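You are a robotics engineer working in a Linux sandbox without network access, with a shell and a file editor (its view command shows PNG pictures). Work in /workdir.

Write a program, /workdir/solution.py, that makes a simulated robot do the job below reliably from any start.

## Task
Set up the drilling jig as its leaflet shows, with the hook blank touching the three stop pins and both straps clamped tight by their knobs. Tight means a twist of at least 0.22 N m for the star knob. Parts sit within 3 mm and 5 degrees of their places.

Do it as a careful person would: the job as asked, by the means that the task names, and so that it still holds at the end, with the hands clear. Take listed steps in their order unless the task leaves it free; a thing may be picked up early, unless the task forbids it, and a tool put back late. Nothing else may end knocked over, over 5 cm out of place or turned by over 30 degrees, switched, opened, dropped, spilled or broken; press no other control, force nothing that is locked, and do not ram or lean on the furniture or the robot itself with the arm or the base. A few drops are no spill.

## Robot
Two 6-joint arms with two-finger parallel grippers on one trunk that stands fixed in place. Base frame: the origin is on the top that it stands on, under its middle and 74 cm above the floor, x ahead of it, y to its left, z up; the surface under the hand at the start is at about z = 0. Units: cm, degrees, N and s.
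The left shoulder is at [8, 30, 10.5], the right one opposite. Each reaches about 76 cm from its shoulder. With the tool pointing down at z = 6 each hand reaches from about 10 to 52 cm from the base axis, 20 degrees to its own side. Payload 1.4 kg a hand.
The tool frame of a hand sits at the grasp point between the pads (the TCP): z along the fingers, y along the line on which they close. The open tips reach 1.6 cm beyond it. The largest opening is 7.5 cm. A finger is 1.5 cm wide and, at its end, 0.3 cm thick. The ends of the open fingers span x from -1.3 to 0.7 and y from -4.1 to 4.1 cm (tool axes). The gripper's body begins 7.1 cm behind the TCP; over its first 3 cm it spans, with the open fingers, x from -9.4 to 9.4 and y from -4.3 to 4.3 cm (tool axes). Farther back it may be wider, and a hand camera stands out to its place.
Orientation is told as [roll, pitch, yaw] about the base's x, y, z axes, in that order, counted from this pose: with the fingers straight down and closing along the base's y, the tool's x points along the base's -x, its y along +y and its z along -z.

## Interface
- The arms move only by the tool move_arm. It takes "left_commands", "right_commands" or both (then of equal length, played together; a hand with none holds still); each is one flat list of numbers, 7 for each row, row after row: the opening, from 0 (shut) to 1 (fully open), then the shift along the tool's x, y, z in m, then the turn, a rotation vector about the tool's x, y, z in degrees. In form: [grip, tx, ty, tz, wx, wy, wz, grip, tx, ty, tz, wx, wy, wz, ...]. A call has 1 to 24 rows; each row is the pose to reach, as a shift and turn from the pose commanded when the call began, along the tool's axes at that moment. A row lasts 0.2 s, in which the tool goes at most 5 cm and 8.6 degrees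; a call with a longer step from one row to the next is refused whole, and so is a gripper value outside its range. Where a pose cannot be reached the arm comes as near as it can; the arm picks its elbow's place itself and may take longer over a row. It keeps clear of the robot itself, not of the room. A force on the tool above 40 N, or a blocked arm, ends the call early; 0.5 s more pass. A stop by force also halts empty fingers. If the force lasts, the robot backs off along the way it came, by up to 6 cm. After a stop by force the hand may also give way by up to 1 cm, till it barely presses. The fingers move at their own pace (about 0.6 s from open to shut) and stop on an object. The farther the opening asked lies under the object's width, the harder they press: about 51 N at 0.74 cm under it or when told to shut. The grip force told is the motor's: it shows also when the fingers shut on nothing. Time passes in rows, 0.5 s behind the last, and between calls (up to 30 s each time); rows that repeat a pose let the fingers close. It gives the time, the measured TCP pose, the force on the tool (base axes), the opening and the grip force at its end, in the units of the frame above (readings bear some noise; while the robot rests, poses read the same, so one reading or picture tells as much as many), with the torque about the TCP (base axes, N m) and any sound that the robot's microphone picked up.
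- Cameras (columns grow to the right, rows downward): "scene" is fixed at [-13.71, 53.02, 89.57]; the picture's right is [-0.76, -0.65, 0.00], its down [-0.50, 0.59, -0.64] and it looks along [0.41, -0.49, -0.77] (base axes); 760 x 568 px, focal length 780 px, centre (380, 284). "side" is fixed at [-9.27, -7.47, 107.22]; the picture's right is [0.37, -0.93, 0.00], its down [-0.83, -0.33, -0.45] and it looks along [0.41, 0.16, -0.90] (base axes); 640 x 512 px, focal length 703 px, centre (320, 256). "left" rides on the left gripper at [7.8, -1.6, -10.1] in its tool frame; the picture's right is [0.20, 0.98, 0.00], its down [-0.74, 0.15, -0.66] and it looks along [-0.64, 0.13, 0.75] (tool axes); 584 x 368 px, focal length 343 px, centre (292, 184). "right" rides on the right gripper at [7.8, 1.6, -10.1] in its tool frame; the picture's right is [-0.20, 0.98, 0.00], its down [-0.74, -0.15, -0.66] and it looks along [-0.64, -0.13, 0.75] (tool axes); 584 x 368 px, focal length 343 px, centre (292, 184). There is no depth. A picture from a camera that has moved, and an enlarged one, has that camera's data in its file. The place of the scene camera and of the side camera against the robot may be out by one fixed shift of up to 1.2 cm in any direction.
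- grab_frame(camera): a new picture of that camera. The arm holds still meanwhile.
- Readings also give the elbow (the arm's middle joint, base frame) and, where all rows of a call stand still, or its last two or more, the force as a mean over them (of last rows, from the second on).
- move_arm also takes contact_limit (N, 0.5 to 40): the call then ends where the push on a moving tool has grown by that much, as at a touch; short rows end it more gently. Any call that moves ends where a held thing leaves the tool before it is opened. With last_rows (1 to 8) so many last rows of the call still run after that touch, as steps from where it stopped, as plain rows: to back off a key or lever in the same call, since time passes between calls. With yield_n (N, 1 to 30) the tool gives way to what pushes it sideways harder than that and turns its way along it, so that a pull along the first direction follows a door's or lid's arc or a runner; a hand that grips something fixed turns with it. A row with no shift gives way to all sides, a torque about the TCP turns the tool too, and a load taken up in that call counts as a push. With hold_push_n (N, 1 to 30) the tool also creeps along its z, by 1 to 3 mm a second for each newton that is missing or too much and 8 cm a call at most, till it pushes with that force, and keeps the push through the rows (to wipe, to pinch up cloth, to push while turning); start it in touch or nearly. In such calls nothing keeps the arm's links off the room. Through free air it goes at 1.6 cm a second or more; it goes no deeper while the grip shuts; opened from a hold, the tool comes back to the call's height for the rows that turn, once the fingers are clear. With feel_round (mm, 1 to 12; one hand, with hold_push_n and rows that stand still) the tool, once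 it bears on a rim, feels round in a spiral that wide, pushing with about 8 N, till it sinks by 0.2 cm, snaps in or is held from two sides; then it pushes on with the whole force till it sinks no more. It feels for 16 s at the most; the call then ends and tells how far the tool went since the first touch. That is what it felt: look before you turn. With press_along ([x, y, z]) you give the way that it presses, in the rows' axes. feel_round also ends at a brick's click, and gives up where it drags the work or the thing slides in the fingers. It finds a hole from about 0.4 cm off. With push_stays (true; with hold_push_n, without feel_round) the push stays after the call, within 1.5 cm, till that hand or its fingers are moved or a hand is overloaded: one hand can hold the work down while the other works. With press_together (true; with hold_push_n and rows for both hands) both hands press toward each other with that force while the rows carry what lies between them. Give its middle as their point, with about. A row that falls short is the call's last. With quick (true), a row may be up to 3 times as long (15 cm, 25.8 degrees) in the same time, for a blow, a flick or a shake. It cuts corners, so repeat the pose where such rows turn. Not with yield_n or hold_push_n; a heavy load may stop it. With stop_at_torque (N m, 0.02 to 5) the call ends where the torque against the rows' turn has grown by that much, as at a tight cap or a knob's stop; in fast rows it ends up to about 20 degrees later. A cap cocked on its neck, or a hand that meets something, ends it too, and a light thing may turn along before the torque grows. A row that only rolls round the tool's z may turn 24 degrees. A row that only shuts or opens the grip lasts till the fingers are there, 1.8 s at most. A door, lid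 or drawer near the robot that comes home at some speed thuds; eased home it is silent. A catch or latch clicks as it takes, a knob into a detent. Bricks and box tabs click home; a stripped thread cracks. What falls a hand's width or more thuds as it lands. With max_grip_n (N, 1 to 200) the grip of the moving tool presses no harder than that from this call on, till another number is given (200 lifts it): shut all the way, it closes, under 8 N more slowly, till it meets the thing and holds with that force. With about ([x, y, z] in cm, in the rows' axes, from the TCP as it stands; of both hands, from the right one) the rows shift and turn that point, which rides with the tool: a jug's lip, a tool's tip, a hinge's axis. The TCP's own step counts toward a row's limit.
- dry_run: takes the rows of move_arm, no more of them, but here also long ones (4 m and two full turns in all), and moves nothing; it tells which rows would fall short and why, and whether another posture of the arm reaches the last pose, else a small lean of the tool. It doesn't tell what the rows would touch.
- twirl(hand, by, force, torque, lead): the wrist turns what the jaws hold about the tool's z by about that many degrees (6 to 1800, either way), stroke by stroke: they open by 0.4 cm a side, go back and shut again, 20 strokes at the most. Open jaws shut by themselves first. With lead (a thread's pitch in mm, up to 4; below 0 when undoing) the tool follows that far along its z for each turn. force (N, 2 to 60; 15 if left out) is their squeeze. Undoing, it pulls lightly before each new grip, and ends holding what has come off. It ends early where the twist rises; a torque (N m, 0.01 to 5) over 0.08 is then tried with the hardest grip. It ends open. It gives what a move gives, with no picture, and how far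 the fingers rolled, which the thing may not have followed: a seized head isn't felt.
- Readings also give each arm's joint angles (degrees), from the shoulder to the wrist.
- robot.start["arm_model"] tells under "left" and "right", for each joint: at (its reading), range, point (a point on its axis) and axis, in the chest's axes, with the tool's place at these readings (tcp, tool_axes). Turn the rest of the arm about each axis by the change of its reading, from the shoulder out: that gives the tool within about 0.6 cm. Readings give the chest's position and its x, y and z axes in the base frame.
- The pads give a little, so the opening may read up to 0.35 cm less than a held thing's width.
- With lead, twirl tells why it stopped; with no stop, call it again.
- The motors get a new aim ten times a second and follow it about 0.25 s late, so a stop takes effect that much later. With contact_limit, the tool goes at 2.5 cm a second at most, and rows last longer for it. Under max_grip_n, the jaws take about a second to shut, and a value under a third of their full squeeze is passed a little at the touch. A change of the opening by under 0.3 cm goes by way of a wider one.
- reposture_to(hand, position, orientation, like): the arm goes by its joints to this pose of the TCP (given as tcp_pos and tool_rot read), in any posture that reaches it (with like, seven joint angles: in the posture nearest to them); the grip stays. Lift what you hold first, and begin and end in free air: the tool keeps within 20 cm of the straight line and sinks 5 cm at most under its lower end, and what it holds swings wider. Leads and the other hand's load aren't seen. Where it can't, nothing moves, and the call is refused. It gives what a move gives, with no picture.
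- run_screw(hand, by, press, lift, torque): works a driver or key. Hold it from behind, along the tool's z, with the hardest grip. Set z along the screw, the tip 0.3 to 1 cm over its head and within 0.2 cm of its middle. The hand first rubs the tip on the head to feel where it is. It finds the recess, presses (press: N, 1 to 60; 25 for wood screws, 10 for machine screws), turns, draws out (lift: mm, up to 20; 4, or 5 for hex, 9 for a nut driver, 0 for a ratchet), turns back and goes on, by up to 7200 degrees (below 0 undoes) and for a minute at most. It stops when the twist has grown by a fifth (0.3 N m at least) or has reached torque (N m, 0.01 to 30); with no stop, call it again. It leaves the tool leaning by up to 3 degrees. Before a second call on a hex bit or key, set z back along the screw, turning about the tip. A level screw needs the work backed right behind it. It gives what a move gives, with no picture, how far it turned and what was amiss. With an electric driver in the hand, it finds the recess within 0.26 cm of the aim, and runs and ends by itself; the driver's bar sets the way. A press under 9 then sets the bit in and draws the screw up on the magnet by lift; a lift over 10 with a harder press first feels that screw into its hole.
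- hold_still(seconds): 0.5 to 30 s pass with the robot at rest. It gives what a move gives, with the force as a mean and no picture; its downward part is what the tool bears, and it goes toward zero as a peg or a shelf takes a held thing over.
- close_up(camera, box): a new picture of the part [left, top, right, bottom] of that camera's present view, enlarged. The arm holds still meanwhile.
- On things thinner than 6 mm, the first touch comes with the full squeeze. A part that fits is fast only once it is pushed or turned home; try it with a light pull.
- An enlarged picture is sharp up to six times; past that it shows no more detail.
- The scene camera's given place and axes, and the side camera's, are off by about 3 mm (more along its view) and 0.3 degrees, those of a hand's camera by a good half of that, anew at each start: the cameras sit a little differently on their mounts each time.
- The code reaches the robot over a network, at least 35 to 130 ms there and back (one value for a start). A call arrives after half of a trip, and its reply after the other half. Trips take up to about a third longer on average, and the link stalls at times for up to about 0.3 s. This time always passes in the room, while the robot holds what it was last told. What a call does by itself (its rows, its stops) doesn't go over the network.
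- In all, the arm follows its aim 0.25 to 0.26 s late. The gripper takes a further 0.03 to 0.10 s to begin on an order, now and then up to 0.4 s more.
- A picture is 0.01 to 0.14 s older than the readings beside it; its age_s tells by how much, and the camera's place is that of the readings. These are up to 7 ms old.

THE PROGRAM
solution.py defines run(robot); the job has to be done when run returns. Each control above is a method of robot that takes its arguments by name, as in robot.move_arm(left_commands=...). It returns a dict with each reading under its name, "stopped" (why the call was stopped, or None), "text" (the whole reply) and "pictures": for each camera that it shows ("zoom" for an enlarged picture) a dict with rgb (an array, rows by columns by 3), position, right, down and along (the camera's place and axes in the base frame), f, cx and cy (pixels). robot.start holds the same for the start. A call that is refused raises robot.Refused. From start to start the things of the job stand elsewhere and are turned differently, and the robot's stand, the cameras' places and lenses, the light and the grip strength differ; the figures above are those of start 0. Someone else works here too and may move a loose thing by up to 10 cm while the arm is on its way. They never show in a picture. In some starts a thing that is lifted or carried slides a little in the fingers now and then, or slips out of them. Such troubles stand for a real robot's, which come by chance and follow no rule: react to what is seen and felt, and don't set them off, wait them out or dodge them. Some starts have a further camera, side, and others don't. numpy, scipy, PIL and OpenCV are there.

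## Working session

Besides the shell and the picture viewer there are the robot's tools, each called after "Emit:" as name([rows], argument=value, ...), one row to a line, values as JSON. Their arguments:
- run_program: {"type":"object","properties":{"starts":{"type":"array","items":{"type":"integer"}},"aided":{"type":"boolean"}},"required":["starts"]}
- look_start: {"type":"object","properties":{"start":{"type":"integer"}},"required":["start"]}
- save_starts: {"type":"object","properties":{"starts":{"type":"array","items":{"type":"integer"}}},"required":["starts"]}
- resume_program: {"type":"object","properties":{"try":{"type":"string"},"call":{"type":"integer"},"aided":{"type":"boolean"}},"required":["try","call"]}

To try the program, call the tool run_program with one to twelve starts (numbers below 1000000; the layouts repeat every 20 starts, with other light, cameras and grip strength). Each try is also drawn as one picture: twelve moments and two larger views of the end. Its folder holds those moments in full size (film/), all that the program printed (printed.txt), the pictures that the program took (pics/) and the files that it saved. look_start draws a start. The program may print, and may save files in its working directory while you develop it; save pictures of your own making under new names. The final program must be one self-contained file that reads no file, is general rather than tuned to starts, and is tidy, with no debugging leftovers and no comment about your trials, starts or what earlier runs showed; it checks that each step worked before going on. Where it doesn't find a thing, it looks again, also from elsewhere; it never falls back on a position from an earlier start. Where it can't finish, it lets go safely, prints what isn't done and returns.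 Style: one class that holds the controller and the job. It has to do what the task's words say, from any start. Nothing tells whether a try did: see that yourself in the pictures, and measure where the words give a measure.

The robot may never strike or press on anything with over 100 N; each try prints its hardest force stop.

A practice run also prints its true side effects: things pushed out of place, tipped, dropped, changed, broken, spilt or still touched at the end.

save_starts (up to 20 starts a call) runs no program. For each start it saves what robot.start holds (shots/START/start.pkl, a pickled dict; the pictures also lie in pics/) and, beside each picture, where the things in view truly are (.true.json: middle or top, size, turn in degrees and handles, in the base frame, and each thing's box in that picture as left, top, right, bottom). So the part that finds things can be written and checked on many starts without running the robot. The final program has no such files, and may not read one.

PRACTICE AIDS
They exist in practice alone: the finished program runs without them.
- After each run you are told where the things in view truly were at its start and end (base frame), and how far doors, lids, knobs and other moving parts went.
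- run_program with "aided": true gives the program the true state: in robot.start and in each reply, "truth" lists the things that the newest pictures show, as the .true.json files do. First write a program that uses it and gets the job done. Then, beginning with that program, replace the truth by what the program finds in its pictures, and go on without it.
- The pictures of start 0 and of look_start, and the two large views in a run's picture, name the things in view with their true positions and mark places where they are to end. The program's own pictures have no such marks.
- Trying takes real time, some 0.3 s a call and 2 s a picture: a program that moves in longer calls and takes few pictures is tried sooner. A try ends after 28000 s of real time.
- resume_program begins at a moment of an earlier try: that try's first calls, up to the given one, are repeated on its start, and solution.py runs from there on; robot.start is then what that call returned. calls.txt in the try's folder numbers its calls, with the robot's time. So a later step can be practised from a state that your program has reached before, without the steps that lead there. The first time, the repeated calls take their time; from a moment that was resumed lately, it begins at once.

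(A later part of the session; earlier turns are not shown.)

View /workdir/start0/pics/000_scene.png

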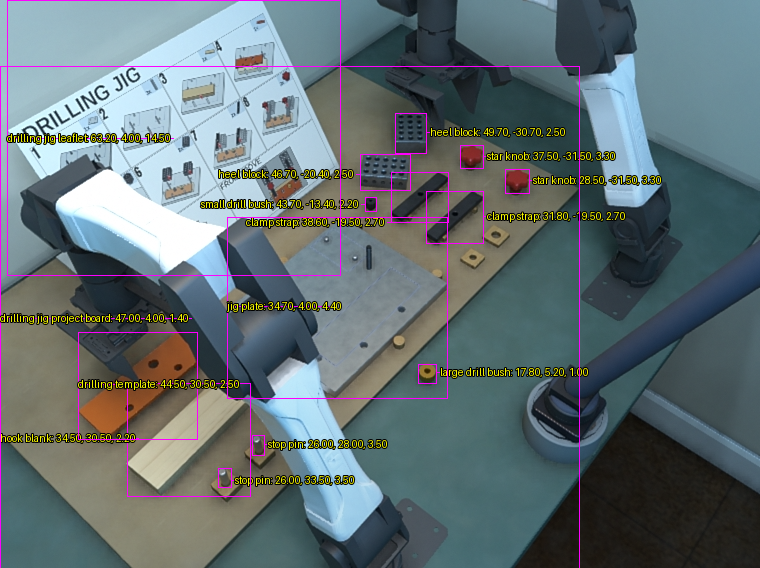

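```bash
cd /workdir && cut -c1-220 runs/008_start0/printed.txt | head -300
```

```text
4|0s == pin
16|21s brought left w 0.89 [-0.20 0.00 4.02] [0.02 -0.28 -0.10]
17|21s       at [0.19 -0.02 2.27 -0.14 -0.08 0.22] F [ 0.6 -1.2 -0.2] [-0.04  0.05 -0.01] lag [-0.08 0.07 -0.10] sup 0.81 0.69
24|26s       at [0.11 -0.20 1.42 -0.52 -0.45 -0.07] F [ 0.6 -1.6  1. ] [ 0.03 -0.01 -0.02] lag [-0.08 0.04 -0.25] sup 0.82 0.71
27|28s       at [0.00 -0.04 1.38 0.03 -0.12 -0.09] F [-2.1  2.6 -1.1] [-0.02  0.02  0.01] lag [0.08 -0.04 -0.30] sup 0.82 0.61
29|30s       at [0.09 -0.15 1.18 -0.18 -0.36 -0.08] F [ 3.3 -5.   4.4] [0.03 0.   0.03] lag [-0.18 0.18 -0.82] sup 0.82 0.61
31|31s       at [0.10 -0.15 1.19 -0.32 -0.54 -0.08] F [ 3.3 -5.3  5.1] [ 0.   -0.04  0.02] lag [-0.25 0.32 -0.90] sup 0.82 0.61
33|32s       at [0.09 -0.14 1.18 -0.60 -0.58 -0.07] F [ 2.4 -4.3  5.3] [-0.03 -0.06  0.01] lag [-0.34 0.44 -0.95] sup 0.82 0.58
35|34s       at [0.09 -0.15 1.19 -0.66 -0.65 -0.06] F [ 2.  -2.6  5. ] [-0.04 -0.03  0.03] lag [-0.39 0.58 -1.02] sup 0.82 0.62
37|35s       at [0.09 -0.14 1.18 -0.65 -0.68 0.00] F [ 1.9 -1.7  5.4] [-0.09 -0.1  -0.07] lag [-0.47 0.70 -1.07] sup 0.82 0.61
40|37s       at [0.08 -0.16 1.63 -0.75 -0.25 -0.01] F [-3.2  3.2 -2.3] [-0.05  0.    0.02] lag [-0.02 0.08 0.24] sup 0.82 0.73
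42|38s       at [0.14 0.06 1.41 -0.04 -0.40 -0.02] F [-2.8  3.2 -1.9] [-0.03  0.03  0.  ] lag [-0.03 0.09 -0.28] sup 0.81 0.63
45|39s       at [-0.10 0.13 1.25 1.83 1.07 0.08] F [-2.4  3.3 -2.3] [ 0.02 -0.04  0.  ] lag [0.03 0.02 -0.24] sup 0.82 0.68
47|41s       at [-0.07 0.11 1.16 1.80 0.93 0.10] F [ 3.2 -4.3  0. ] [0.08 0.01 0.  ] lag [-0.05 -0.05 0.22] sup 0.82 0.69
51|44s       at [0.04 -0.13 1.15 -0.63 -0.49 0.08] F [ 2.2 -3.2  5.4] [ 0.01  0.01 -0.07] lag [-0.08 0.08 -0.78] sup 0.82 0.52
53|45s       at [0.04 -0.14 1.16 -1.12 -0.67 0.06] F [ 1.5 -1.9  4.3] [-0.07 -0.01  0.07] lag [-0.14 0.16 -0.84] sup 0.82 0.51
55|46s       at [0.04 -0.14 1.17 -1.03 -0.52 0.06] F [-1.9  2.8  1.9] [-0.06 -0.04  0.  ] lag [-0.19 0.30 -0.89] sup 0.82 0.56
57|48s       at [0.04 -0.15 1.18 -0.86 -0.38 0.09] F [-2.5  3.4  1.8] [-0.05 -0.07  0.02] lag [-0.23 0.41 -0.97] sup 0.82 0.58
59|49s       at [0.05 -0.15 1.18 -0.97 -0.45 0.08] F [-1.2  2.2  3. ] [-0.06 -0.01  0.  ] lag [-0.28 0.55 -1.03] sup 0.82 0.59
62|51s       at [-0.13 0.13 1.25 0.24 0.26 0.13] F [-0.2 -0.8 -2.4] [-0.05  0.   -0.04] lag [0.10 0.02 0.31] sup 0.81 0.70
66|54s       at [-0.02 -0.05 1.42 -0.16 0.31 -0.25] F [ 0.5 -0.9  1.3] [ 0.06 -0.02  0.06] lag [-0.08 0.09 -0.37] sup 0.82 0.56
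68|55s       at [0.02 -0.03 1.38 -0.12 0.20 -0.07] F [-3.4  3.2 -2.3] [ 0.    0.01 -0.01] lag [0.08 0.10 -0.26] sup 0.82 0.55
75|60s       at [0.36 -0.15 1.42 -0.17 -0.66 0.27] F [ 0.9 -0.1  0.3] [ 0.03  0.02 -0.02] lag [-0.03 0.24 -0.26] sup 0.82 0.49
79|63s       at [0.13 -0.07 1.18 -0.16 -0.09 -0.02] F [-0.9  1.7  2.6] [-0.06 -0.02 -0.01] lag [0.04 0.13 -0.84] sup 0.82 0.57
81|64s       at [0.13 -0.07 1.18 -0.21 -0.11 -0.01] F [ 1.9 -1.1  5.3] [ 0.03  0.07 -0.02] lag [0.05 0.21 -0.90] sup 0.82 0.56
83|65s       at [0.13 -0.07 1.19 -0.30 -0.17 -0.02] F [ 2.  -2.9  5.2] [-0.03  0.   -0.02] lag [0.01 0.25 -0.98] sup 0.82 0.56
85|67s       at [0.13 -0.06 1.19 -0.30 -0.20 -0.02] F [-0.8 -0.6  4.9] [-0.07  0.01 -0.02] lag [0.02 0.30 -1.04] sup 0.82 0.56
87|68s       at [0.13 -0.05 1.19 -0.36 -0.24 -0.03] F [ 0.9 -2.5  5.6] [0.   0.03 0.01] lag [0.00 0.35 -1.11] sup 0.82 0.57
90|70s       at [0.15 -0.10 1.64 -0.34 -0.16 -0.06] F [-3.1  4.9 -2.4] [-0.04 -0.05  0.  ] lag [0.06 0.00 0.31] sup 0.82 0.51
97|75s       at [-0.11 0.12 1.18 -0.19 -0.21 0.05] F [-0.9  2.2 -0.7] [ 0.01  0.01 -0.04] lag [0.05 -0.05 0.14] sup 0.82 0.72
104|80s       at [-0.12 -0.25 1.28 -0.72 -0.26 -0.23] F [ 2.5 -3.7  1.4] [0.02 0.03 0.01] lag [-0.05 0.14 0.04] sup 0.82 0.59
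108|83s       at [-0.16 -0.06 1.29 -0.20 -0.11 -0.06] F [-0.4  0.6 -0.6] [-0.01  0.01  0.02] lag [0.09 0.05 -0.04] sup 0.81 0.62
114|88s       at [-0.13 0.07 1.20 0.86 0.38 -0.02] F [ 2.2 -2.9  5.2] [-0.01  0.04  0.  ] lag [0.00 0.09 -0.83] sup 0.82 0.62
116|89s       at [-0.13 0.11 1.21 1.04 0.24 0.03] F [ 2.5 -3.5  5. ] [ 0.02  0.01 -0.02] lag [0.01 0.01 -0.90] sup 0.82 0.67
118|90s       at [-0.13 0.13 1.21 0.67 -0.23 0.17] F [ 3.  -3.2  5.3] [ 0.03  0.04 -0.02] lag [0.10 -0.09 -0.98] sup 0.81 0.69
120|91s       at [-0.13 0.13 1.21 0.64 -0.27 0.17] F [ 1.8 -2.7  5.7] [0.03 0.01 0.  ] lag [0.05 -0.25 -1.04] sup 0.82 0.70
122|92s       at [-0.13 0.13 1.22 0.43 -0.50 0.19] F [ 1.  -0.7  4.6] [ 0.04 -0.05 -0.04] lag [0.11 -0.36 -1.10] sup 0.81 0.69
125|94s       at [-0.29 0.28 1.32 -1.31 -1.10 0.14] F [ 0.3 -0.4 -1.9] [ 0.   -0.01  0.  ] lag [0.05 -0.04 0.29] sup 0.81 0.72
131|99s       at [-0.15 0.12 1.27 0.55 0.27 -0.12] F [-3.1  3.6 -0.7] [-0.02 -0.01  0.04] lag [0.01 -0.03 -0.04] sup 0.81 0.67
138|104s       at [-0.06 0.15 1.20 0.06 0.33 -0.01] F [-0.5  1.  -2.5] [ 0.04  0.01 -0.04] lag [0.00 -0.10 0.27] sup 0.82 0.71
140|106s       at [-0.07 0.12 1.15 -0.26 0.09 -0.01] F [ 0.9 -2.8  3.3] [ 0.01 -0.05 -0.01] lag [0.07 0.05 -0.53] sup 0.82 0.73
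142|107s       at [-0.07 0.12 1.15 -0.37 0.01 -0.02] F [-0.1 -1.   2. ] [ 0.06  0.02 -0.03] lag [0.14 0.05 -0.59] sup 0.82 0.72
144|108s       at [-0.07 0.14 0.99 -0.27 -0.06 0.33] F [ 1.  -2.5  1.7] [0.05 0.07 0.02] lag [0.17 0.04 -0.49] sup 0.82 0.73
146|109s       at [-0.07 0.15 0.98 -0.20 -0.06 0.33] F [ 0.6 -1.1  1.3] [0.05 0.08 0.06] lag [0.25 0.03 -0.55] sup 0.82 0.74
148|110s       at [-0.07 0.15 0.88 -0.09 0.07 0.22] F [-1.4  2.  -0.3] [0.01 0.06 0.03] lag [0.34 0.01 -0.52] sup 0.82 0.75
148|110s entered
150|112s       at [-0.07 0.10 0.07 -0.46 -0.03 0.24] F [ 1.  -0.9  3.5] [0.01 0.02 0.01] lag [-0.00 0.08 -0.93] sup 0.82 0.80
152|113s       at [-0.06 0.11 0.07 -0.55 -0.03 0.23] F [ 2.4 -2.9  6. ] [0.06 0.02 0.03] lag [-0.04 0.06 -1.22] sup 0.82 0.80
154|115s       at [-0.06 0.10 0.07 -0.61 -0.03 0.26] F [ 0.8 -2.6  6.2] [ 0.02  0.05 -0.01] lag [-0.01 0.11 -1.50] sup 0.82 0.81
156|116s       at [-0.05 0.11 0.07 -0.80 -0.23 0.25] F [ 1.9 -2.6  8.2] [-0.01  0.06  0.03] lag [-0.01 0.08 -1.79] sup 0.82 0.85
161|120s RESULT pin [-0.04 0.07 0.08 -0.25 0.03 0.26] 0.64 ([26.5, 0.0, 3.9], -135.0, 0, [1.6, 6.1])
161|120s == pin
172|136s brought left w 0.9 [-0.09 0.01 4.14] [0.06 0.41 -0.01]
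173|136s       at [0.25 0.04 2.76 -0.55 -0.15 0.54] F [ 0.8  0.4 -1. ] [-0.06  0.09  0.02] lag [-0.06 0.03 -0.20] sup 0.75 0.63
176|138s       at [-0.13 0.09 1.24 1.12 1.28 -0.11] F [-0.3  0.1  1.8] [0.01 0.07 0.01] lag [0.05 0.09 -0.14] sup 0.75 0.70
180|141s       at [0.01 -0.07 1.30 -0.53 -0.25 -0.22] F [ 3.4 -3.2  1.1] [ 0.06  0.06 -0.02] lag [-0.04 0.10 0.06] sup 0.75 0.59
181|141s       at [0.07 -0.11 1.30 -1.14 -0.89 -0.23] F [ 3.4 -3.2  1.1] [ 0.06  0.06 -0.02] lag [-0.04 0.10 0.06] sup 0.75 0.60
185|144s       at [0.28 -0.28 1.17 -0.38 -0.52 -0.00] F [ 1.5 -1.8  5.3] [-0.05  0.    0.  ] lag [-0.25 0.29 -0.72] sup 0.75 0.64
187|146s       at [0.29 -0.27 1.17 -0.64 -0.69 -0.10] F [ 1.1 -1.1  4.5] [-0.03 -0.03  0.05] lag [-0.52 0.52 -0.78] sup 0.75 0.64
189|147s       at [0.28 -0.27 1.17 -1.00 -1.03 -0.10] F [ 2.9 -4.2  6.7] [-0.01 -0.07 -0.01] lag [-0.75 0.75 -0.86] sup 0.75 0.61
191|148s       at [0.27 -0.26 1.18 -1.02 -1.03 -0.09] F [ 1.8 -0.2  5.5] [-0.08 -0.03  0.  ] lag [-0.94 1.01 -0.90] sup 0.75 0.61
193|149s       at [-0.07 0.07 1.08 -0.13 -0.27 -0.09] F [-1.3  1.8  3.2] [-0.1  -0.05  0.02] lag [-1.07 1.12 -0.95] sup 0.74 0.71
196|151s       at [0.04 -0.09 1.66 0.29 0.13 -0.11] F [-3.   4.7 -1.8] [-0.06 -0.02 -0.06] lag [0.02 0.03 0.11] sup 0.75 0.69
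200|154s       at [-0.14 -0.01 1.19 0.61 0.86 -0.21] F [ 0.1 -2.2 -0.1] [ 0.01 -0.01  0.01] lag [0.02 -0.04 0.32] sup 0.75 0.66
207|159s       at [-0.15 0.10 1.29 1.65 1.68 -0.13] F [-0.5  0.4 -2.6] [ 0.01 -0.02  0.04] lag [-0.05 -0.14 0.11] sup 0.74 0.64
210|161s       at [-0.01 -0.05 1.32 -0.51 -0.15 -0.16] F [ 1.  -2.   0.6] [ 0.02 -0.01  0.  ] lag [-0.10 -0.06 -0.03] sup 0.75 0.51
212|163s       at [-0.06 0.09 1.13 0.58 0.86 0.16] F [ 1.  -1.5  3.7] [0.   0.02 0.  ] lag [0.01 0.08 -0.66] sup 0.75 0.65
214|164s       at [-0.09 0.10 1.14 0.60 1.17 0.15] F [ 1.6 -2.1  4.4] [-0.02  0.08 -0.03] lag [0.07 -0.01 -0.74] sup 0.75 0.68
216|165s       at [-0.09 0.10 1.13 -0.04 0.64 0.15] F [ 2.5 -1.8  5.5] [0.05 0.11 0.02] lag [0.24 -0.13 -0.81] sup 0.75 0.70
218|166s       at [-0.09 0.10 1.13 -0.03 0.39 0.09] F [-1.1  0.6  4.6] [-0.03  0.05 -0.01] lag [0.33 -0.23 -0.86] sup 0.75 0.70
220|168s       at [-0.09 0.10 1.14 0.37 0.12 -0.01] F [0.  0.9 4.5] [-0.02  0.08  0.  ] lag [0.46 -0.28 -0.93] sup 0.75 0.69
223|170s       at [-0.39 0.40 1.25 0.80 0.69 -0.01] F [ 0.   0.1 -1.7] [ 0.    0.03 -0.03] lag [0.07 -0.10 0.31] sup 0.75 0.47
229|174s       at [0.13 -0.10 1.35 -0.18 -0.32 -0.28] F [-1.   1.9  0. ] [-0.01 -0.01 -0.01] lag [-0.10 0.14 -0.19] sup 0.75 0.49
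234|178s       at [0.08 -0.02 1.35 0.14 -0.03 -0.37] F [-0.9  0.8 -0.6] [ 0.03 -0.01  0.03] lag [-0.03 -0.04 -0.12] sup 0.75 0.49
236|179s       at [0.32 -0.25 1.19 -0.32 -0.59 -0.11] F [ 1.8 -1.6  4.2] [-0.02 -0.03  0.01] lag [-0.20 0.25 -0.77] sup 0.75 0.47
238|180s       at [0.32 -0.25 1.19 -0.70 -0.58 0.12] F [ 1.5 -2.9  5.6] [ 0.   -0.03 -0.04] lag [-0.39 0.46 -0.83] sup 0.75 0.48
240|182s       at [0.33 -0.24 1.19 -0.84 -0.83 0.11] F [-1.5 -0.1  3.9] [-0.07 -0.06  0.  ] lag [-0.57 0.68 -0.87] sup 0.74 0.47
242|183s       at [0.32 -0.23 1.20 -0.92 -0.99 0.12] F [-0.4  0.   4.4] [-0.1  -0.02  0.03] lag [-0.74 0.88 -0.93] sup 0.74 0.48
244|184s       at [0.15 -0.00 1.18 -0.70 -0.53 0.18] F [ 0.2 -0.8  4.2] [-0.06 -0.05 -0.01] lag [-0.78 0.86 -0.97] sup 0.75 0.48
247|186s       at [-0.05 0.18 1.67 0.13 0.31 0.22] F [-1.   2.2 -2.3] [ 0.    0.   -0.01] lag [0.07 0.02 0.12] sup 0.74 0.53
251|189s       at [-0.19 0.15 1.36 1.30 1.49 -0.03] F [ 1.2 -1.2  0. ] [0.01 0.03 0.01] lag [-0.02 0.00 -0.13] sup 0.75 0.63
255|192s       at [-0.17 0.08 1.24 0.81 0.13 -0.17] F [-1.9  2.9 -2.1] [-0.05 -0.02  0.  ] lag [0.02 -0.02 0.05] sup 0.74 0.56
259|194s       at [-0.21 0.09 1.29 0.84 0.19 -0.13] F [ 0.1  0.6 -1.7] [-0.03 -0.01  0.  ] lag [-0.05 0.04 -0.00] sup 0.74 0.51
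267|201s       at [-0.14 0.06 1.18 0.41 0.03 -0.10] F [ 2.3 -2.5  5.4] [-0.03  0.07 -0.02] lag [-0.06 -0.02 -0.72] sup 0.74 0.49
269|202s       at [-0.15 0.08 1.19 0.61 0.01 -0.08] F [ 2.  -1.3  5.3] [-0.01  0.07  0.03] lag [-0.02 -0.05 -0.80] sup 0.75 0.51
271|203s       at [-0.15 0.09 1.19 0.39 -0.28 0.10] F [ 0.2 -0.9  5. ] [ 0.05  0.04 -0.01] lag [0.06 -0.11 -0.86] sup 0.75 0.53
273|205s       at [-0.15 0.09 1.20 0.42 -0.33 0.09] F [ 1.  -0.3  5.4] [ 0.04  0.07 -0.05] lag [0.08 -0.20 -0.93] sup 0.74 0.53
275|206s       at [-0.16 0.09 1.21 0.30 -0.15 0.02] F [-0.8  0.8  4. ] [ 0.09  0.02 -0.02] lag [0.09 -0.29 -1.00] sup 0.74 0.53
278|208s       at [-0.35 0.28 1.55 -1.05 -1.27 0.05] F [ 0.7 -0.8 -3.2] [-0.04 -0.04  0.01] lag [0.01 -0.15 0.03] sup 0.74 0.64
285|214s       at [-0.16 0.15 1.37 0.90 1.68 -0.01] F [ 0.3 -0.7  0.7] [-0.02  0.02 -0.07] lag [-0.06 0.09 -0.10] sup 0.75 0.46
287|215s       at [-0.14 0.14 1.22 -0.27 0.97 0.11] F [ 1.8 -2.6  0.6] [-0.01  0.04 -0.04] lag [0.01 0.02 0.08] sup 0.75 0.61
289|216s       at [0.07 0.20 1.23 -0.30 -0.29 -0.01] F [ 2.5 -1.6  0.4] [0.03 0.08 0.  ] lag [0.04 -0.05 0.19] sup 0.75 0.41
297|222s       at [0.28 -0.14 1.24 -0.77 -0.84 0.05] F [ 0.5 -2.1  5.3] [0.02 0.06 0.06] lag [-0.17 0.34 -0.77] sup 0.75 0.40
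299|224s       at [0.29 -0.15 1.25 -1.03 -1.00 0.04] F [ 0.6 -1.1  5.4] [0.   0.02 0.01] lag [-0.43 0.61 -0.84] sup 0.75 0.41
301|225s       at [0.30 -0.14 1.26 -1.13 -1.12 0.04] F [ 0.8 -1.1  5.1] [-0.06 -0.02  0.02] lag [-0.71 0.87 -0.89] sup 0.75 0.41
303|226s       at [0.29 -0.15 1.27 -1.37 -1.23 -0.03] F [0.3 0.6 4.2] [-0.09 -0.07 -0.03] lag [-0.98 1.10 -0.95] sup 0.75 0.41
305|227s       at [-0.26 0.48 1.23 0.20 -0.08 -0.06] F [-1.1  2.7  2.6] [-0.04 -0.06 -0.04] lag [-0.80 0.94 -0.95] sup 0.74 0.41
308|229s       at [-0.30 0.32 1.59 -0.41 -0.48 -0.08] F [-1.3  0.6 -3.3] [-0.07  0.02  0.01] lag [0.06 -0.02 0.31] sup 0.74 0.57
315|235s       at [0.14 -0.15 1.37 -0.10 -0.28 0.01] F [ 0.7 -0.4  0.7] [-0.01  0.03  0.02] lag [-0.19 0.10 -0.04] sup 0.75 0.46
318|237s       at [-0.01 -0.09 1.29 0.55 0.14 -0.01] F [-1.4  1.5 -0.2] [-0.03 -0.03 -0.01] lag [-0.02 -0.00 -0.08] sup 0.75 0.51
320|238s       at [-0.01 -0.10 1.29 0.54 0.10 -0.02] F [ 2.1 -2.8  4.4] [ 0.03 -0.02 -0.01] lag [-0.02 0.01 -0.52] sup 0.75 0.51
322|239s       at [-0.03 -0.09 1.28 0.02 -0.37 -0.01] F [ 0.2 -0.8  4.7] [ 0.04 -0.03  0.03] lag [0.01 -0.10 -0.58] sup 0.75 0.50
324|241s       at [-0.05 -0.09 1.29 0.05 -0.33 0.01] F [0.5 0.6 5.6] [ 0.08  0.03 -0.05] lag [0.09 -0.08 -0.67] sup 0.75 0.49
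326|242s       at [-0.05 -0.09 1.29 -0.15 -0.05 0.03] F [-0.8 -1.   4.9] [ 0.06 -0.03 -0.01] lag [0.07 -0.21 -0.73] sup 0.75 0.50
328|243s       at [-0.05 -0.09 1.29 -0.17 -0.06 0.04] F [-1.5  1.9  4.4] [ 0.05 -0.06  0.01] lag [0.10 -0.26 -0.79] sup 0.74 0.50
331|245s       at [-0.28 0.18 1.47 1.23 1.04 0.05] F [ 1.4  0.1 -1.8] [-0.04 -0.02 -0.03] lag [0.08 -0.06 0.31] sup 0.75 0.66
336|249s       at [0.13 0.17 1.32 -0.31 0.11 -0.00] F [-1.6  0.8 -1.9] [-0.02 -0.02  0.01] lag [-0.07 -0.14 0.00] sup 0.74 0.48
338|251s       at [0.14 0.14 1.30 -0.13 0.40 0.31] F [ 1.7 -1.4  6.1] [-0.05  0.01 -0.03] lag [-0.03 0.04 -0.83] sup 0.74 0.46
340|252s       at [0.12 0.15 1.30 0.01 0.55 0.23] F [ 2.  -1.4  6.7] [0.01 0.02 0.01] lag [-0.01 0.06 -0.91] sup 0.74 0.48
342|253s       at [0.10 0.16 1.30 -0.03 0.01 -0.04] F [ 2.1 -1.8  6.6] [ 0.01  0.08 -0.05] lag [0.09 0.10 -0.98] sup 0.74 0.49
344|254s       at [0.09 0.16 1.30 -0.04 0.10 -0.04] F [0.  0.5 6.4] [-0.05  0.02 -0.01] lag [0.11 0.08 -1.03] sup 0.74 0.49
346|256s       at [0.08 0.16 1.31 -0.12 0.16 -0.05] F [ 0.4 -0.8  7.3] [-0.04  0.05  0.  ] lag [0.16 0.05 -1.10] sup 0.74 0.49
349|258s       at [-0.10 0.35 1.51 0.08 0.31 -0.07] F [-2.2  1.5 -3.1] [-0.06 -0.03  0.02] lag [0.09 -0.10 0.30] sup 0.74 0.44
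356|263s       at [-0.19 -0.12 1.34 0.05 -0.23 -0.04] F [-0.8 -0.3  0.2] [0.05 0.03 0.01] lag [-0.02 0.02 -0.10] sup 0.74 0.45
358|264s       at [-0.15 -0.16 1.32 0.01 -0.32 -0.13] F [ 0.4 -0.3  5.6] [0.05 0.03 0.02] lag [-0.03 0.05 -0.90] sup 0.74 0.47
360|266s       at [-0.15 -0.15 1.32 0.04 -0.31 -0.13] F [ 0.1 -0.4  5.3] [ 0.08 -0.01  0.06] lag [-0.09 0.02 -0.96] sup 0.74 0.47
362|267s       at [-0.15 -0.15 1.33 0.04 -0.31 -0.01] F [-1.5  0.9  5.4] [ 0.02  0.   -0.02] lag [-0.09 0.02 -1.03] sup 0.73 0.46
364|268s       at [-0.13 -0.15 1.32 -0.21 -0.22 -0.02] F [-1.5  1.3  4.7] [ 0.05 -0.03  0.03] lag [-0.11 0.03 -1.07] sup 0.74 0.47
366|270s       at [-0.13 -0.16 1.33 -0.26 -0.27 -0.02] F [-0.1 -2.7  6.8] [0.1  0.   0.05] lag [-0.14 0.03 -1.14] sup 0.74 0.48
369|272s       at [-0.27 0.01 1.72 0.39 0.25 -0.01] F [ 0.8 -2.1  0.2] [-0.02  0.09 -0.06] lag [0.09 -0.14 0.22] sup 0.74 0.47
376|277s       at [0.20 -0.11 1.37 -0.10 -0.26 0.13] F [-1.7  2.  -0.9] [-0.03 -0.04 -0.04] lag [-0.11 0.05 -0.05] sup 0.74 0.46
378|278s       at [0.21 -0.13 1.36 -0.32 -0.51 0.12] F [-0.1  0.1  6. ] [ 0.05  0.   -0.01] lag [-0.12 -0.06 -0.92] sup 0.74 0.46
< truncated lines 123-165 >
...eft w 5.69 [-0.09 0.01 1.65] [0.18 -0.01 -90.01]
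516|404s       at [0.08 -0.14 1.84 -0.46 -0.49 -0.30] F [-0.1  1.4  0.3] [ 0.03  0.09 -0.08] lag [-0.00 0.02 -0.18] sup 0.68 0.85
521|408s       at [-0.02 -0.05 1.26 0.06 0.22 -0.16] F [ 1.1 -0.6  0. ] [ 0.   -0.02  0.04] lag [-0.04 -0.09 0.19] sup 0.69 0.86
523|410s       at [0.06 0.06 0.68 0.29 -0.25 0.19] F [ 1.4 -2.2  1.6] [0.03 0.08 0.02] lag [-0.03 0.00 -0.05] sup 0.69 0.86
523|410s entered
525|411s       at [0.10 0.01 0.12 0.26 -0.31 0.27] F [-0.7  0.3  0.9] [0.02 0.07 0.  ] lag [-0.13 0.02 -0.54] sup 0.68 0.87
527|412s       at [0.10 0.01 0.04 0.18 -0.38 0.25] F [ 0.5 -1.6  4.4] [-0.16  0.04 -0.04] lag [-0.15 0.07 -0.75] sup 0.67 0.87
531|415s RESULT template [0.09 0.01 -0.03 -0.10 0.26 0.20] 0.94 ([28.3, 4.0, 5.0], -90.0, 0, [4.7, 5.3])
531|415s == small bush
553|451s brought right w 1.58 [-0.16 -0.00 2.22] [0.46 -0.65 0.12]
554|451s       at [-0.12 -0.08 1.25 -0.34 -0.11 0.17] F [3.7 5.3 2.2] [-0.04  0.01  0.04] lag [-0.02 0.05 0.38] sup 0.74 0.82
561|456s       at [-0.03 0.16 0.78 0.13 0.18 0.14] F [5.7 7.6 2.5] [-0.02  0.08 -0.01] lag [0.09 -0.12 -0.06] sup 0.75 0.78
568|461s       at [-0.01 -0.22 0.90 -0.41 -0.10 -0.06] F [-5.5 -7.1 -3.4] [ 0.03 -0.03  0.02] lag [-0.07 0.07 -0.40] sup 0.74 0.80
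570|462s       at [0.07 -0.04 0.90 -0.09 -0.35 -0.06] F [-4.2 -4.7 -2.7] [ 0.01 -0.01  0.  ] lag [-0.06 0.15 -0.39] sup 0.73 0.81
573|464s       at [0.11 0.00 0.27 -0.06 -0.06 -0.21] F [3.2 4.6 1.2] [-0.06  0.   -0.02] lag [-0.15 0.07 0.18] sup 0.72 0.82
573|464s entered
575|466s       at [0.11 0.00 0.07 -0.09 -0.13 -0.22] F [3.5 5.5 2.2] [-0.02  0.04  0.01] lag [0.00 0.00 -0.13] sup 0.73 0.82
579|469s RESULT small bush [0.19 -0.17 0.08 0.10 0.04 -0.21] 0.84 ([29.6, 6.0, 5.7], -9.0, 0, [4.7, 6.6])
579|469s == large bush
Traceback (most recent call last):
  File "solution.py", line 1207, in run
    arm,g=j.bring(th,g); j.goal=g; j.say('brought',arm.hand,'w',arm.width,f2(th.hold[:3,3]),f2(turn_vector(th.hold@FINGERS_DOWN4)))
          ~~~~~~~^^^^^^
  File "solution.py", line 1129, in bring
    self.pick(leg, thing)
    ~~~~~~~~~^^^^^^^^^^^^
  File "solution.py", line 1068, in pick
    raise Trouble(f"the fingers did not close on the {thing.kind}")
<run_path>.Trouble: the fingers did not close on the large bush
596|502s == block
613|526s  look 201 r UNSURE 0.94/20 c0 d [0.00 0.00 0.00 0.00 0.00 0.00] 0.1s
614|530s brought right w 5.05 [-0.14 -0.02 2.38] [0.09 -0.02 0.13]
615|530s       at [0.37 -0.13 0.75 -1.32 1.02 -0.47] F [ 5.5  4.9 -3.9] [-0.05 -0.04 -0.02] lag [-0.01 0.09 0.43] sup 0.85 0.70
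621|535s       at [0.08 0.02 0.98 -0.05 -0.04 0.01] F [ 5.2  4.5 -3.8] [0.01 0.05 0.  ] lag [0.14 -0.01 -0.09] sup 0.84 0.70
624|537s       at [-0.02 -0.00 0.96 -0.04 0.10 0.01] F [ 5.5  3.4 -3.8] [ 0.   -0.03  0.03] lag [0.08 -0.05 0.32] sup 0.84 0.69
626|539s       at [-0.01 -0.02 0.41 -0.04 0.01 -0.05] F [ 5.9  4.3 -3.1] [-0.02 -0.03 -0.01] lag [0.08 0.03 0.27] sup 0.83 0.69
626|539s entered
628|540s       at [-0.01 -0.02 0.04 0.02 0.02 -0.09] F [ 7.5  4.2 -0.6] [-0.09  0.16  0.02] lag [0.02 -0.07 -0.46] sup 0.83 0.70
632|544s RESULT block [-0.06 0.01 0.02 0.08 0.61 0.11] 0.78 ([40.5, -2.8, 4.1], -90.0, 0, [2.8, 5.3])
632|544s == block
648|565s brought right w 5.04 [0.52 -0.02 2.33] [0.15 24.80 -0.14]
649|565s       at [-0.01 -0.50 0.78 -1.61 0.23 0.31] F [-1.2 -3.4 -1.7] [ 0.09 -0.07 -0.02] lag [-0.16 0.24 0.58] sup 0.73 0.78
656|571s       at [-0.04 0.02 0.10 -0.03 0.26 0.22] F [-2.9 -5.2 -6.9] [ 0.05 -0.13  0.  ] lag [0.07 -0.04 0.78] sup 0.68 0.82
663|576s       at [-0.16 -0.00 0.79 -0.22 0.74 0.13] F [ 2.9  3.4 -2.4] [-0.01  0.01  0.06] lag [0.19 -0.09 0.24] sup 0.72 0.80
670|582s       at [-0.02 0.06 1.27 0.32 -0.34 0.06] F [ 6.1  8.2 -3. ] [ 0.01  0.11 -0.06] lag [0.11 -0.07 -0.10] sup 0.73 0.80
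678|590s       at [-0.28 -0.15 0.72 -0.05 -0.51 0.08] F [-2.3 -3.1 -4.7] [ 0.05 -0.03 -0.01] lag [0.25 0.24 0.08] sup 0.73 0.79
680|591s       at [-0.02 0.18 1.37 0.82 -1.20 0.13] F [-2.6 -4.3 -6.5] [ 0.09 -0.03 -0.06] lag [0.31 0.08 -0.64] sup 0.73 0.80
682|592s       at [-0.19 0.10 1.17 0.23 -0.28 0.28] F [ 1.4  2.3 -3.6] [ 0.01 -0.03 -0.05] lag [0.35 -0.01 -0.57] sup 0.73 0.81
684|593s       at [-0.09 -0.12 1.05 -0.08 0.03 0.09] F [-0.4  0.1 -3.4] [-0.01 -0.04 -0.02] lag [0.38 0.08 -0.52] sup 0.74 0.81
686|595s       at [0.10 0.10 0.91 0.07 -0.16 0.08] F [-5.8 -7.3 -6.7] [ 0.05 -0.07 -0.02] lag [0.29 -0.04 -0.45] sup 0.74 0.82
689|597s       at [-0.06 -0.01 0.22 -0.03 -0.04 0.07] F [ 1.3  3.8 -4.6] [0.1  0.01 0.03] lag [0.21 0.01 0.87] sup 0.69 0.81
696|602s       at [0.11 0.15 1.16 1.18 -0.89 0.01] F [ 4.3  5.8 -3.4] [-0.05  0.04  0.02] lag [-0.00 -0.12 -0.63] sup 0.73 0.80
703|608s       at [-0.02 -0.02 0.56 0.43 -0.34 -0.06] F [-1.3 -2.3 -6.7] [ 0.08 -0.04 -0.02] lag [-0.03 -0.00 0.03] sup 0.73 0.81
710|614s       at [-0.05 -0.07 0.66 -0.11 0.05 0.00] F [ 6.3 10.5 -2.7] [-0.07 -0.02 -0.04] lag [-0.06 0.01 0.16] sup 0.71 0.79
718|623s       at [0.03 -0.05 1.04 0.61 -0.44 0.06] F [ 1.4  1.4 -3.8] [-0.06  0.   -0.02] lag [-0.15 0.12 -1.21] sup 0.74 0.81
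720|624s       at [0.02 -0.03 0.82 -0.00 0.07 0.03] F [-4.8 -5.2 -6.9] [ 0.03 -0.06  0.01] lag [-0.17 0.03 -1.07] sup 0.72 0.77
722|625s       at [0.03 -0.03 0.82 0.02 0.05 -0.01] F [ 0.8  0.3 -4.4] [-0.03 -0.05  0.02] lag [-0.19 0.03 -1.17] sup 0.72 0.77
724|626s       at [0.04 -0.03 0.70 0.06 0.03 0.03] F [ 1.7  3.1 -4.2] [-0.04  0.    0.02] lag [-0.23 0.06 -1.11] sup 0.72 0.81
726|628s       at [0.02 -0.05 0.65 0.02 0.10 0.02] F [ 2.   3.6 -3.2] [-0.02  0.01  0.03] lag [-0.25 0.10 -1.13] sup 0.70 0.80
729|630s       at [0.09 -0.01 1.16 0.82 -0.78 0.00] F [ 5.   6.7 -2.5] [0.04 0.03 0.02] lag [-0.03 0.10 0.16] sup 0.75 0.81
736|636s       at [0.12 0.03 0.67 0.50 -0.41 0.03] F [ 1.9  3.2 -5.3] [ 0.01  0.   -0.01] lag [-0.06 0.07 0.42] sup 0.71 0.78
743|642s       at [0.23 0.14 1.04 0.97 -0.85 0.07] F [ 3.3  4.3 -4.1] [ 0.01  0.02 -0.02] lag [0.03 0.05 0.61] sup 0.74 0.81
750|647s       at [0.07 -0.05 0.96 0.68 -0.32 0.04] F [ 0.3  0.1 -5.7] [0.07 0.02 0.01] lag [0.03 -0.11 -0.58] sup 0.74 0.82
758|655s       at [0.26 0.16 0.74 0.66 -0.31 0.07] F [-6.  -7.2 -7. ] [ 0.08 -0.08 -0.08] lag [-0.23 -0.13 -0.88] sup 0.73 0.79
760|656s       at [0.26 0.16 0.74 0.70 -0.54 0.05] F [ 3.1  4.6 -1.3] [0.   0.06 0.04] lag [-0.33 -0.33 -1.00] sup 0.73 0.80
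762|657s       at [0.06 -0.04 0.49 -0.22 0.52 0.02] F [-5.1 -8.  -5.8] [ 0.09 -0.08 -0.03] lag [-0.36 -0.37 -0.84] sup 0.71 0.79
762|657s entered
764|660s       at [0.36 0.31 0.73 0.86 -0.84 0.02] F [ 2.3  3.5 -1.5] [-0.07  0.07 -0.07] lag [-0.25 -0.18 -0.39] sup 0.73 0.83
766|661s       at [0.35 0.31 0.74 1.05 -0.91 0.04] F [5.5 8.6 0.3] [-0.09  0.15  0.01] lag [-0.21 -0.22 -0.72] sup 0.73 0.83
768|662s       at [0.35 0.31 0.76 1.47 -1.12 0.01] F [-4.  -4.  -4.6] [ 0.    0.03 -0.02] lag [-0.23 -0.18 -0.95] sup 0.70 0.82
770|664s       at [0.36 0.31 0.76 1.59 -1.24 0.01] F [5.3 9.2 1.7] [-0.11  0.16 -0.01] lag [-0.25 -0.21 -1.29] sup 0.71 0.82
775|668s RESULT block [0.15 0.63 0.61 -12.54 -0.08 -0.09] 0.84 ([40.7, 11.7, 4.6], -91.0, 13, [2.8, 6.5])
775|668s == strap
789|688s brought right w 2.13 [-0.16 -0.01 1.63] [1.63 0.53 -0.09]
790|688s       at [0.19 -0.14 3.60 -0.39 -0.41 0.01] F [1.3 2.4 0. ] [-0.03  0.04  0.01] lag [-0.09 0.11 0.29] sup 0.83 0.91
797|693s       at [-0.03 0.00 2.82 -0.01 -0.27 0.08] F [-3.1 -3.5 -4.4] [ 0.03 -0.01 -0.01] lag [0.03 -0.01 -0.39] sup 0.79 0.91
801|696s       at [-0.09 0.04 2.61 -0.08 -0.34 0.18] F [-1.2 -1.  -3. ] [ 0.01 -0.02 -0.01] lag [0.15 0.02 0.02] sup 0.79 0.91
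805|699s       at [-0.04 0.05 2.54 -0.29 -0.06 0.05] F [-3.8 -2.4 -3.3] [0.02 0.   0.04] lag [0.01 0.01 -0.24] sup 0.78 0.91
807|701s       at [0.08 0.22 2.36 0.47 -0.36 0.06] F [2.7 4.7 2.6] [-0.09  0.01 -0.01] lag [-0.12 -0.23 -0.27] sup 0.79 0.91
809|702s       at [0.08 0.21 2.37 0.70 -0.56 0.02] F [3.3 3.6 2.3] [-0.11  0.01 -0.01] lag [-0.20 -0.43 -0.35] sup 0.79 0.91
811|703s       at [0.06 0.20 2.37 1.07 -0.40 -0.18] F [2.7 3.2 1.6] [-0.06 -0.02 -0.04] lag [-0.26 -0.58 -0.44] sup 0.78 0.91
813|704s       at [-0.21 -0.17 2.26 0.08 0.31 -0.06] F [-3.8 -3.6 -2. ] [ 0.08 -0.03  0.  ] lag [-0.02 -0.44 -0.35] sup 0.79 0.93
815|706s       at [-0.03 -0.12 2.05 -0.22 0.16 -0.06] F [4.  3.4 0. ] [-0.01  0.14  0.02] lag [0.04 -0.43 -0.22] sup 0.78 0.91
815|706s entered
817|708s       at [-0.04 -0.02 0.19 0.06 0.03 0.06] F [3.2 1.8 3.1] [-0.06  0.04  0.  ] lag [-0.02 -0.16 -0.56] sup 0.74 0.88
819|709s       at [-0.07 -0.02 0.19 0.10 -0.24 0.09] F [2.6 1.3 3.4] [-0.08 -0.01  0.02] lag [-0.07 -0.12 -0.84] sup 0.73 0.89
821|710s       at [-0.10 -0.01 0.21 0.22 -0.36 0.11] F [5.1 3.8 6.1] [-0.15  0.24  0.03] lag [-0.04 -0.17 -1.14] sup 0.73 0.89
823|712s       at [-0.11 -0.01 0.22 0.45 -0.36 0.07] F [5.2 4.1 8.8] [-0.22  0.27  0.06] lag [-0.03 -0.19 -1.41] sup 0.73 0.91
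828|716s RESULT strap [-0.15 -0.02 0.17 -0.05 -0.12 -0.26] 0.90 ([34.9, -2.8, 5.8], -90.0, 0, [5.3, 6.3])
828|716s == strap
847|742s brought right w 2.15 [-1.09 -0.01 2.18] [0.88 18.72 -0.30]
848|742s       at [0.13 -0.13 3.36 -1.05 0.56 0.10] F [-0.5 -4.4 -4.3] [0.09 0.01 0.01] lag [-0.11 0.12 0.50] sup 0.56 0.85
855|748s       at [0.04 -0.11 2.36 -0.47 -0.07 -0.12] F [ 1.4  1.7 -0.7] [-0.04  0.04  0.01] lag [-0.09 0.02 -0.48] sup 0.59 0.83
859|751s       at [0.05 0.03 2.46 -0.23 -0.09 -0.05] F [3.2 5.  0.1] [-0.05  0.03  0.02] lag [-0.08 0.00 0.43] sup 0.59 0.84
861|753s       at [0.02 0.04 1.55 -0.07 -0.15 -0.08] F [2.8 6.4 0.2] [-0.02  0.04  0.03] lag [-0.09 0.03 0.69] sup 0.58 0.84
861|753s entered
863|755s       at [0.07 0.10 1.09 0.95 -0.96 -0.07] F [4.  5.8 4.2] [-0.06  0.01 -0.01] lag [-0.05 0.05 -0.75] sup 0.57 0.83
865|756s       at [0.07 0.11 0.83 0.78 -1.02 0.09] F [2.5 5.  2.7] [-0.08  0.   -0.04] lag [-0.02 0.03 -0.76] sup 0.53 0.81
867|758s       at [0.07 0.12 0.82 0.74 -1.18 0.14] F [2.  2.6 2.1] [-0.1  -0.02 -0.02] lag [-0.01 0.01 -1.04] sup 0.53 0.81
869|759s       at [0.07 0.12 0.82 0.71 -1.30 0.16] F [2.6 3.4 3.5] [-0.1  -0.02  0.01] lag [-0.01 0.00 -1.32] sup 0.53 0.82
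874|764s RESULT strap [0.06 -0.02 0.73 -7.16 -4.38 7.52] 0.86 ([34.9, 10.8, 6.5], -83.0, 11, [5.3, 7.7])
874|764s == knob
894|790s brought right w 3.66 [-0.05 -0.06 2.54] [1.45 1.19 -0.22]
895|790s       at [0.26 0.06 2.83 -0.27 0.35 -0.32] F [2.5 2.3 1.2] [-0.02  0.03  0.  ] lag [-0.10 0.10 0.30] sup 0.67 0.63
902|795s       at [-0.07 0.08 1.55 -0.15 0.24 0.03] F [ 2.1  2.5 -0.8] [-0.02  0.   -0.05] lag [0.06 0.07 0.21] sup 0.66 0.62
904|796s       at [0.00 0.05 1.70 0.17 -0.41 0.03] F [3.8 4.  1.4] [ 0.01  0.05 -0.02] lag [0.06 -0.07 0.04] sup 0.67 0.64
906|798s       at [-0.09 -0.03 0.93 -0.09 -0.07 0.01] F [0.6 0.1 0.1] [ 0.    0.03 -0.02] lag [0.05 0.07 -0.44] sup 0.67 0.59
908|799s       at [-0.10 -0.04 0.94 -0.13 -0.08 -0.05] F [-0.7  0.4 -0.3] [-0.02  0.   -0.04] lag [0.04 0.07 -0.64] sup 0.66 0.59
   ! 909 twirl {'hand': 'right', 'by': 360, 'force': 25, 'torque': 0.4, 'lead': 1.25} ['fingers rolled: 93.0', 'strokes: 5', 'stopped: the arm has no room for the strokes'] the arm has no room for the strokes
910|830s twirled [0.04 -0.28 -0.52 1.52 5.02 -110.48] 3.57 [3.2 4.8 1. ] [-0.1   0.    0.01] ([34.9, -2.8, 8.3], -149.0, 0, [7.1, 9.6])
   ! 911 twirl {'hand': 'right', 'by': 720, 'force': 25, 'torque': 0.4, 'lead': 1.25} ['fingers rolled: 3.0', 'strokes: 3', 'stopped: the arm has no room for the strokes'] the arm has no room for the strokes
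912|855s twirled [0.04 -0.41 -0.63 1.11 5.91 -111.02] 3.53 [2.2 1.5 1.2] [-0.09 -0.04  0.02] ([34.9, -2.8, 8.3], -149.0, 0, [7.1, 9.6])
   ! 913 twirl {'hand': 'right', 'by': 720, 'force': 25, 'torque': 0.4, 'lead': 1.25} ['fingers rolled: 3.0', 'strokes: 3', 'stopped: the arm has no room for the strokes'] the arm has no room for the strokes
914|882s twirled [-0.01 -0.21 -0.61 1.59 6.95 -110.95] 3.57 [0.5 2.  1.9] [-0.1  -0.07  0.03] ([34.9, -2.8, 8.3], -149.0, 0, [7.1, 9.6])
   ! 915 twirl {'hand': 'right', 'by': 720, 'force': 25, 'torque': 0.4, 'lead': 1.25} ['fingers rolled: 3.0', 'strokes: 3', 'stopped: the arm has no room for the strokes'] the arm has no room for the strokes
916|909s twirled [-0.05 -0.09 -0.57 1.62 8.06 -111.50] 3.58 [1.3 2.3 1.2] [-0.1  -0.03  0.02] ([34.9, -2.8, 8.3], -149.0, 0, [7.1, 9.6])
   ! 917 twirl {'hand': 'right', 'by': 720, 'force': 25, 'torque': 0.4, 'lead': 1.25} ['fingers rolled: 3.0', 'strokes: 3', 'stopped: the arm has no room for the strokes'] the arm has no room for the strokes
918|937s twirled [-0.06 -0.02 -0.60 1.77 8.93 -112.02] 3.58 [0.4 1.1 0.2] [-0.08 -0.02  0.02] ([34.9, -2.8, 8.3], -149.0, 0, [7.1, 9.6])
   ! 919 twirl {'hand': 'right', 'by': 720, 'force': 25, 'torque': 0.4, 'lead': 1.25} ['fingers rolled: 3.0', 'strokes: 3', 'stopped: the arm has no room for the strokes'] the arm has no room for the strokes
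920|964s twirled [-0.11 -0.01 -0.52 0.92 9.65 -112.21] 3.59 [ 0.7  1.1 -0.3] [-0.08 -0.03  0.06] ([34.9, -2.8, 8.3], -149.0, 0, [7.1, 9.6])
   ! 921 twirl {'hand': 'right', 'by': 720, 'force': 25, 'torque': 0.4, 'lead': 1.25} ['fingers rolled: 3.0', 'strokes: 3', 'stopped: the arm has no room for the strokes'] the arm has no room for the strokes
922|1016s twirled [-0.09 0.20 -0.56 2.53 9.83 -111.20] 3.57 [ 1.6 -1.2  3.2] [-0.02 -0.06  0.1 ] ([34.9, -2.8, 8.3], -150.0, 0, [7.1, 9.6])
   ! 923 twirl {'hand': 'right', 'by': 720, 'force': 25, 'torque': 0.4, 'lead': 1.25} ['fingers rolled: 3.0', 'strokes: 3', 'stopped: the arm has no room for the strokes'] the arm has no room for the strokes
924|1068s twirled [-0.14 0.20 -0.50 2.04 11.24 -111.81] 3.57 [-0.9 -0.8  4.4] [-0.04  0.02  0.04] ([35.0, -2.8, 8.3], -151.0, 0, [7.1, 9.6])
927|1070s RESULT knob [0.19 -0.07 -0.57 -0.03 -0.77 -0.92] 0.25 ([35.0, -2.8, 8.3], -151.0, 0, [7.1, 9.6])
927|1070s == knob
944|1088s  look 299 r UNSURE 0.93/18 c0 d [0.00 0.00 0.00 0.00 0.00 0.00] 0.1s
   ! 959 move_arm {} ["left joints allow a turn about the tool's z of: [100.0, -140.0]", 'heard: thud'] None
980|1142s brought left w 3.66 [0.14 0.03 2.76] [0.14 2.94 -2.17]
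981|1142s       at [0.17 0.02 2.55 -0.12 0.05 -0.84] F [-1.4  0.2 -0.9] [ 0.   -0.04 -0.03] lag [-0.07 -0.05 -0.10] sup 0.56 0.59
986|1145s       at [-0.02 0.18 1.44 0.19 0.25 0.19] F [-2.3  1.2 -2.1] [-0.03  0.01  0.02] lag [0.04 -0.06 0.05] sup 0.54 0.57
989|1147s       at [0.03 0.02 1.53 0.12 -0.04 -0.12] F [-0.9  0.  -2.3] [ 0.   -0.01 -0.03] lag [-0.04 0.12 0.12] sup 0.54 0.59
991|1149s       at [0.21 -0.11 1.20 -0.11 -0.63 -0.16] F [ 4.9 -2.5  3.7] [ 0.06 -0.01 -0.02] lag [-0.24 0.06 -0.27] sup 0.55 0.59
993|1150s       at [0.22 -0.11 1.20 -0.32 -0.92 -0.22] F [ 3.3 -2.5  4.6] [ 0.1   0.03 -0.03] lag [-0.25 0.01 -0.45] sup 0.55 0.60
   ! 994 twirl {'hand': 'left', 'by': 360, 'force': 25, 'torque': 0.4, 'lead': 1.25} ['fingers rolled: 127.0', 'strokes: 5'] None
995|1219s twirled [0.18 -0.06 0.40 8.57 -3.62 -141.26] 7.46 [-1.1  0.9  1. ] [-0.01 -0.01  0.01] ([34.9, 10.8, 8.3], -48.0, 0, [7.1, 9.6])
```

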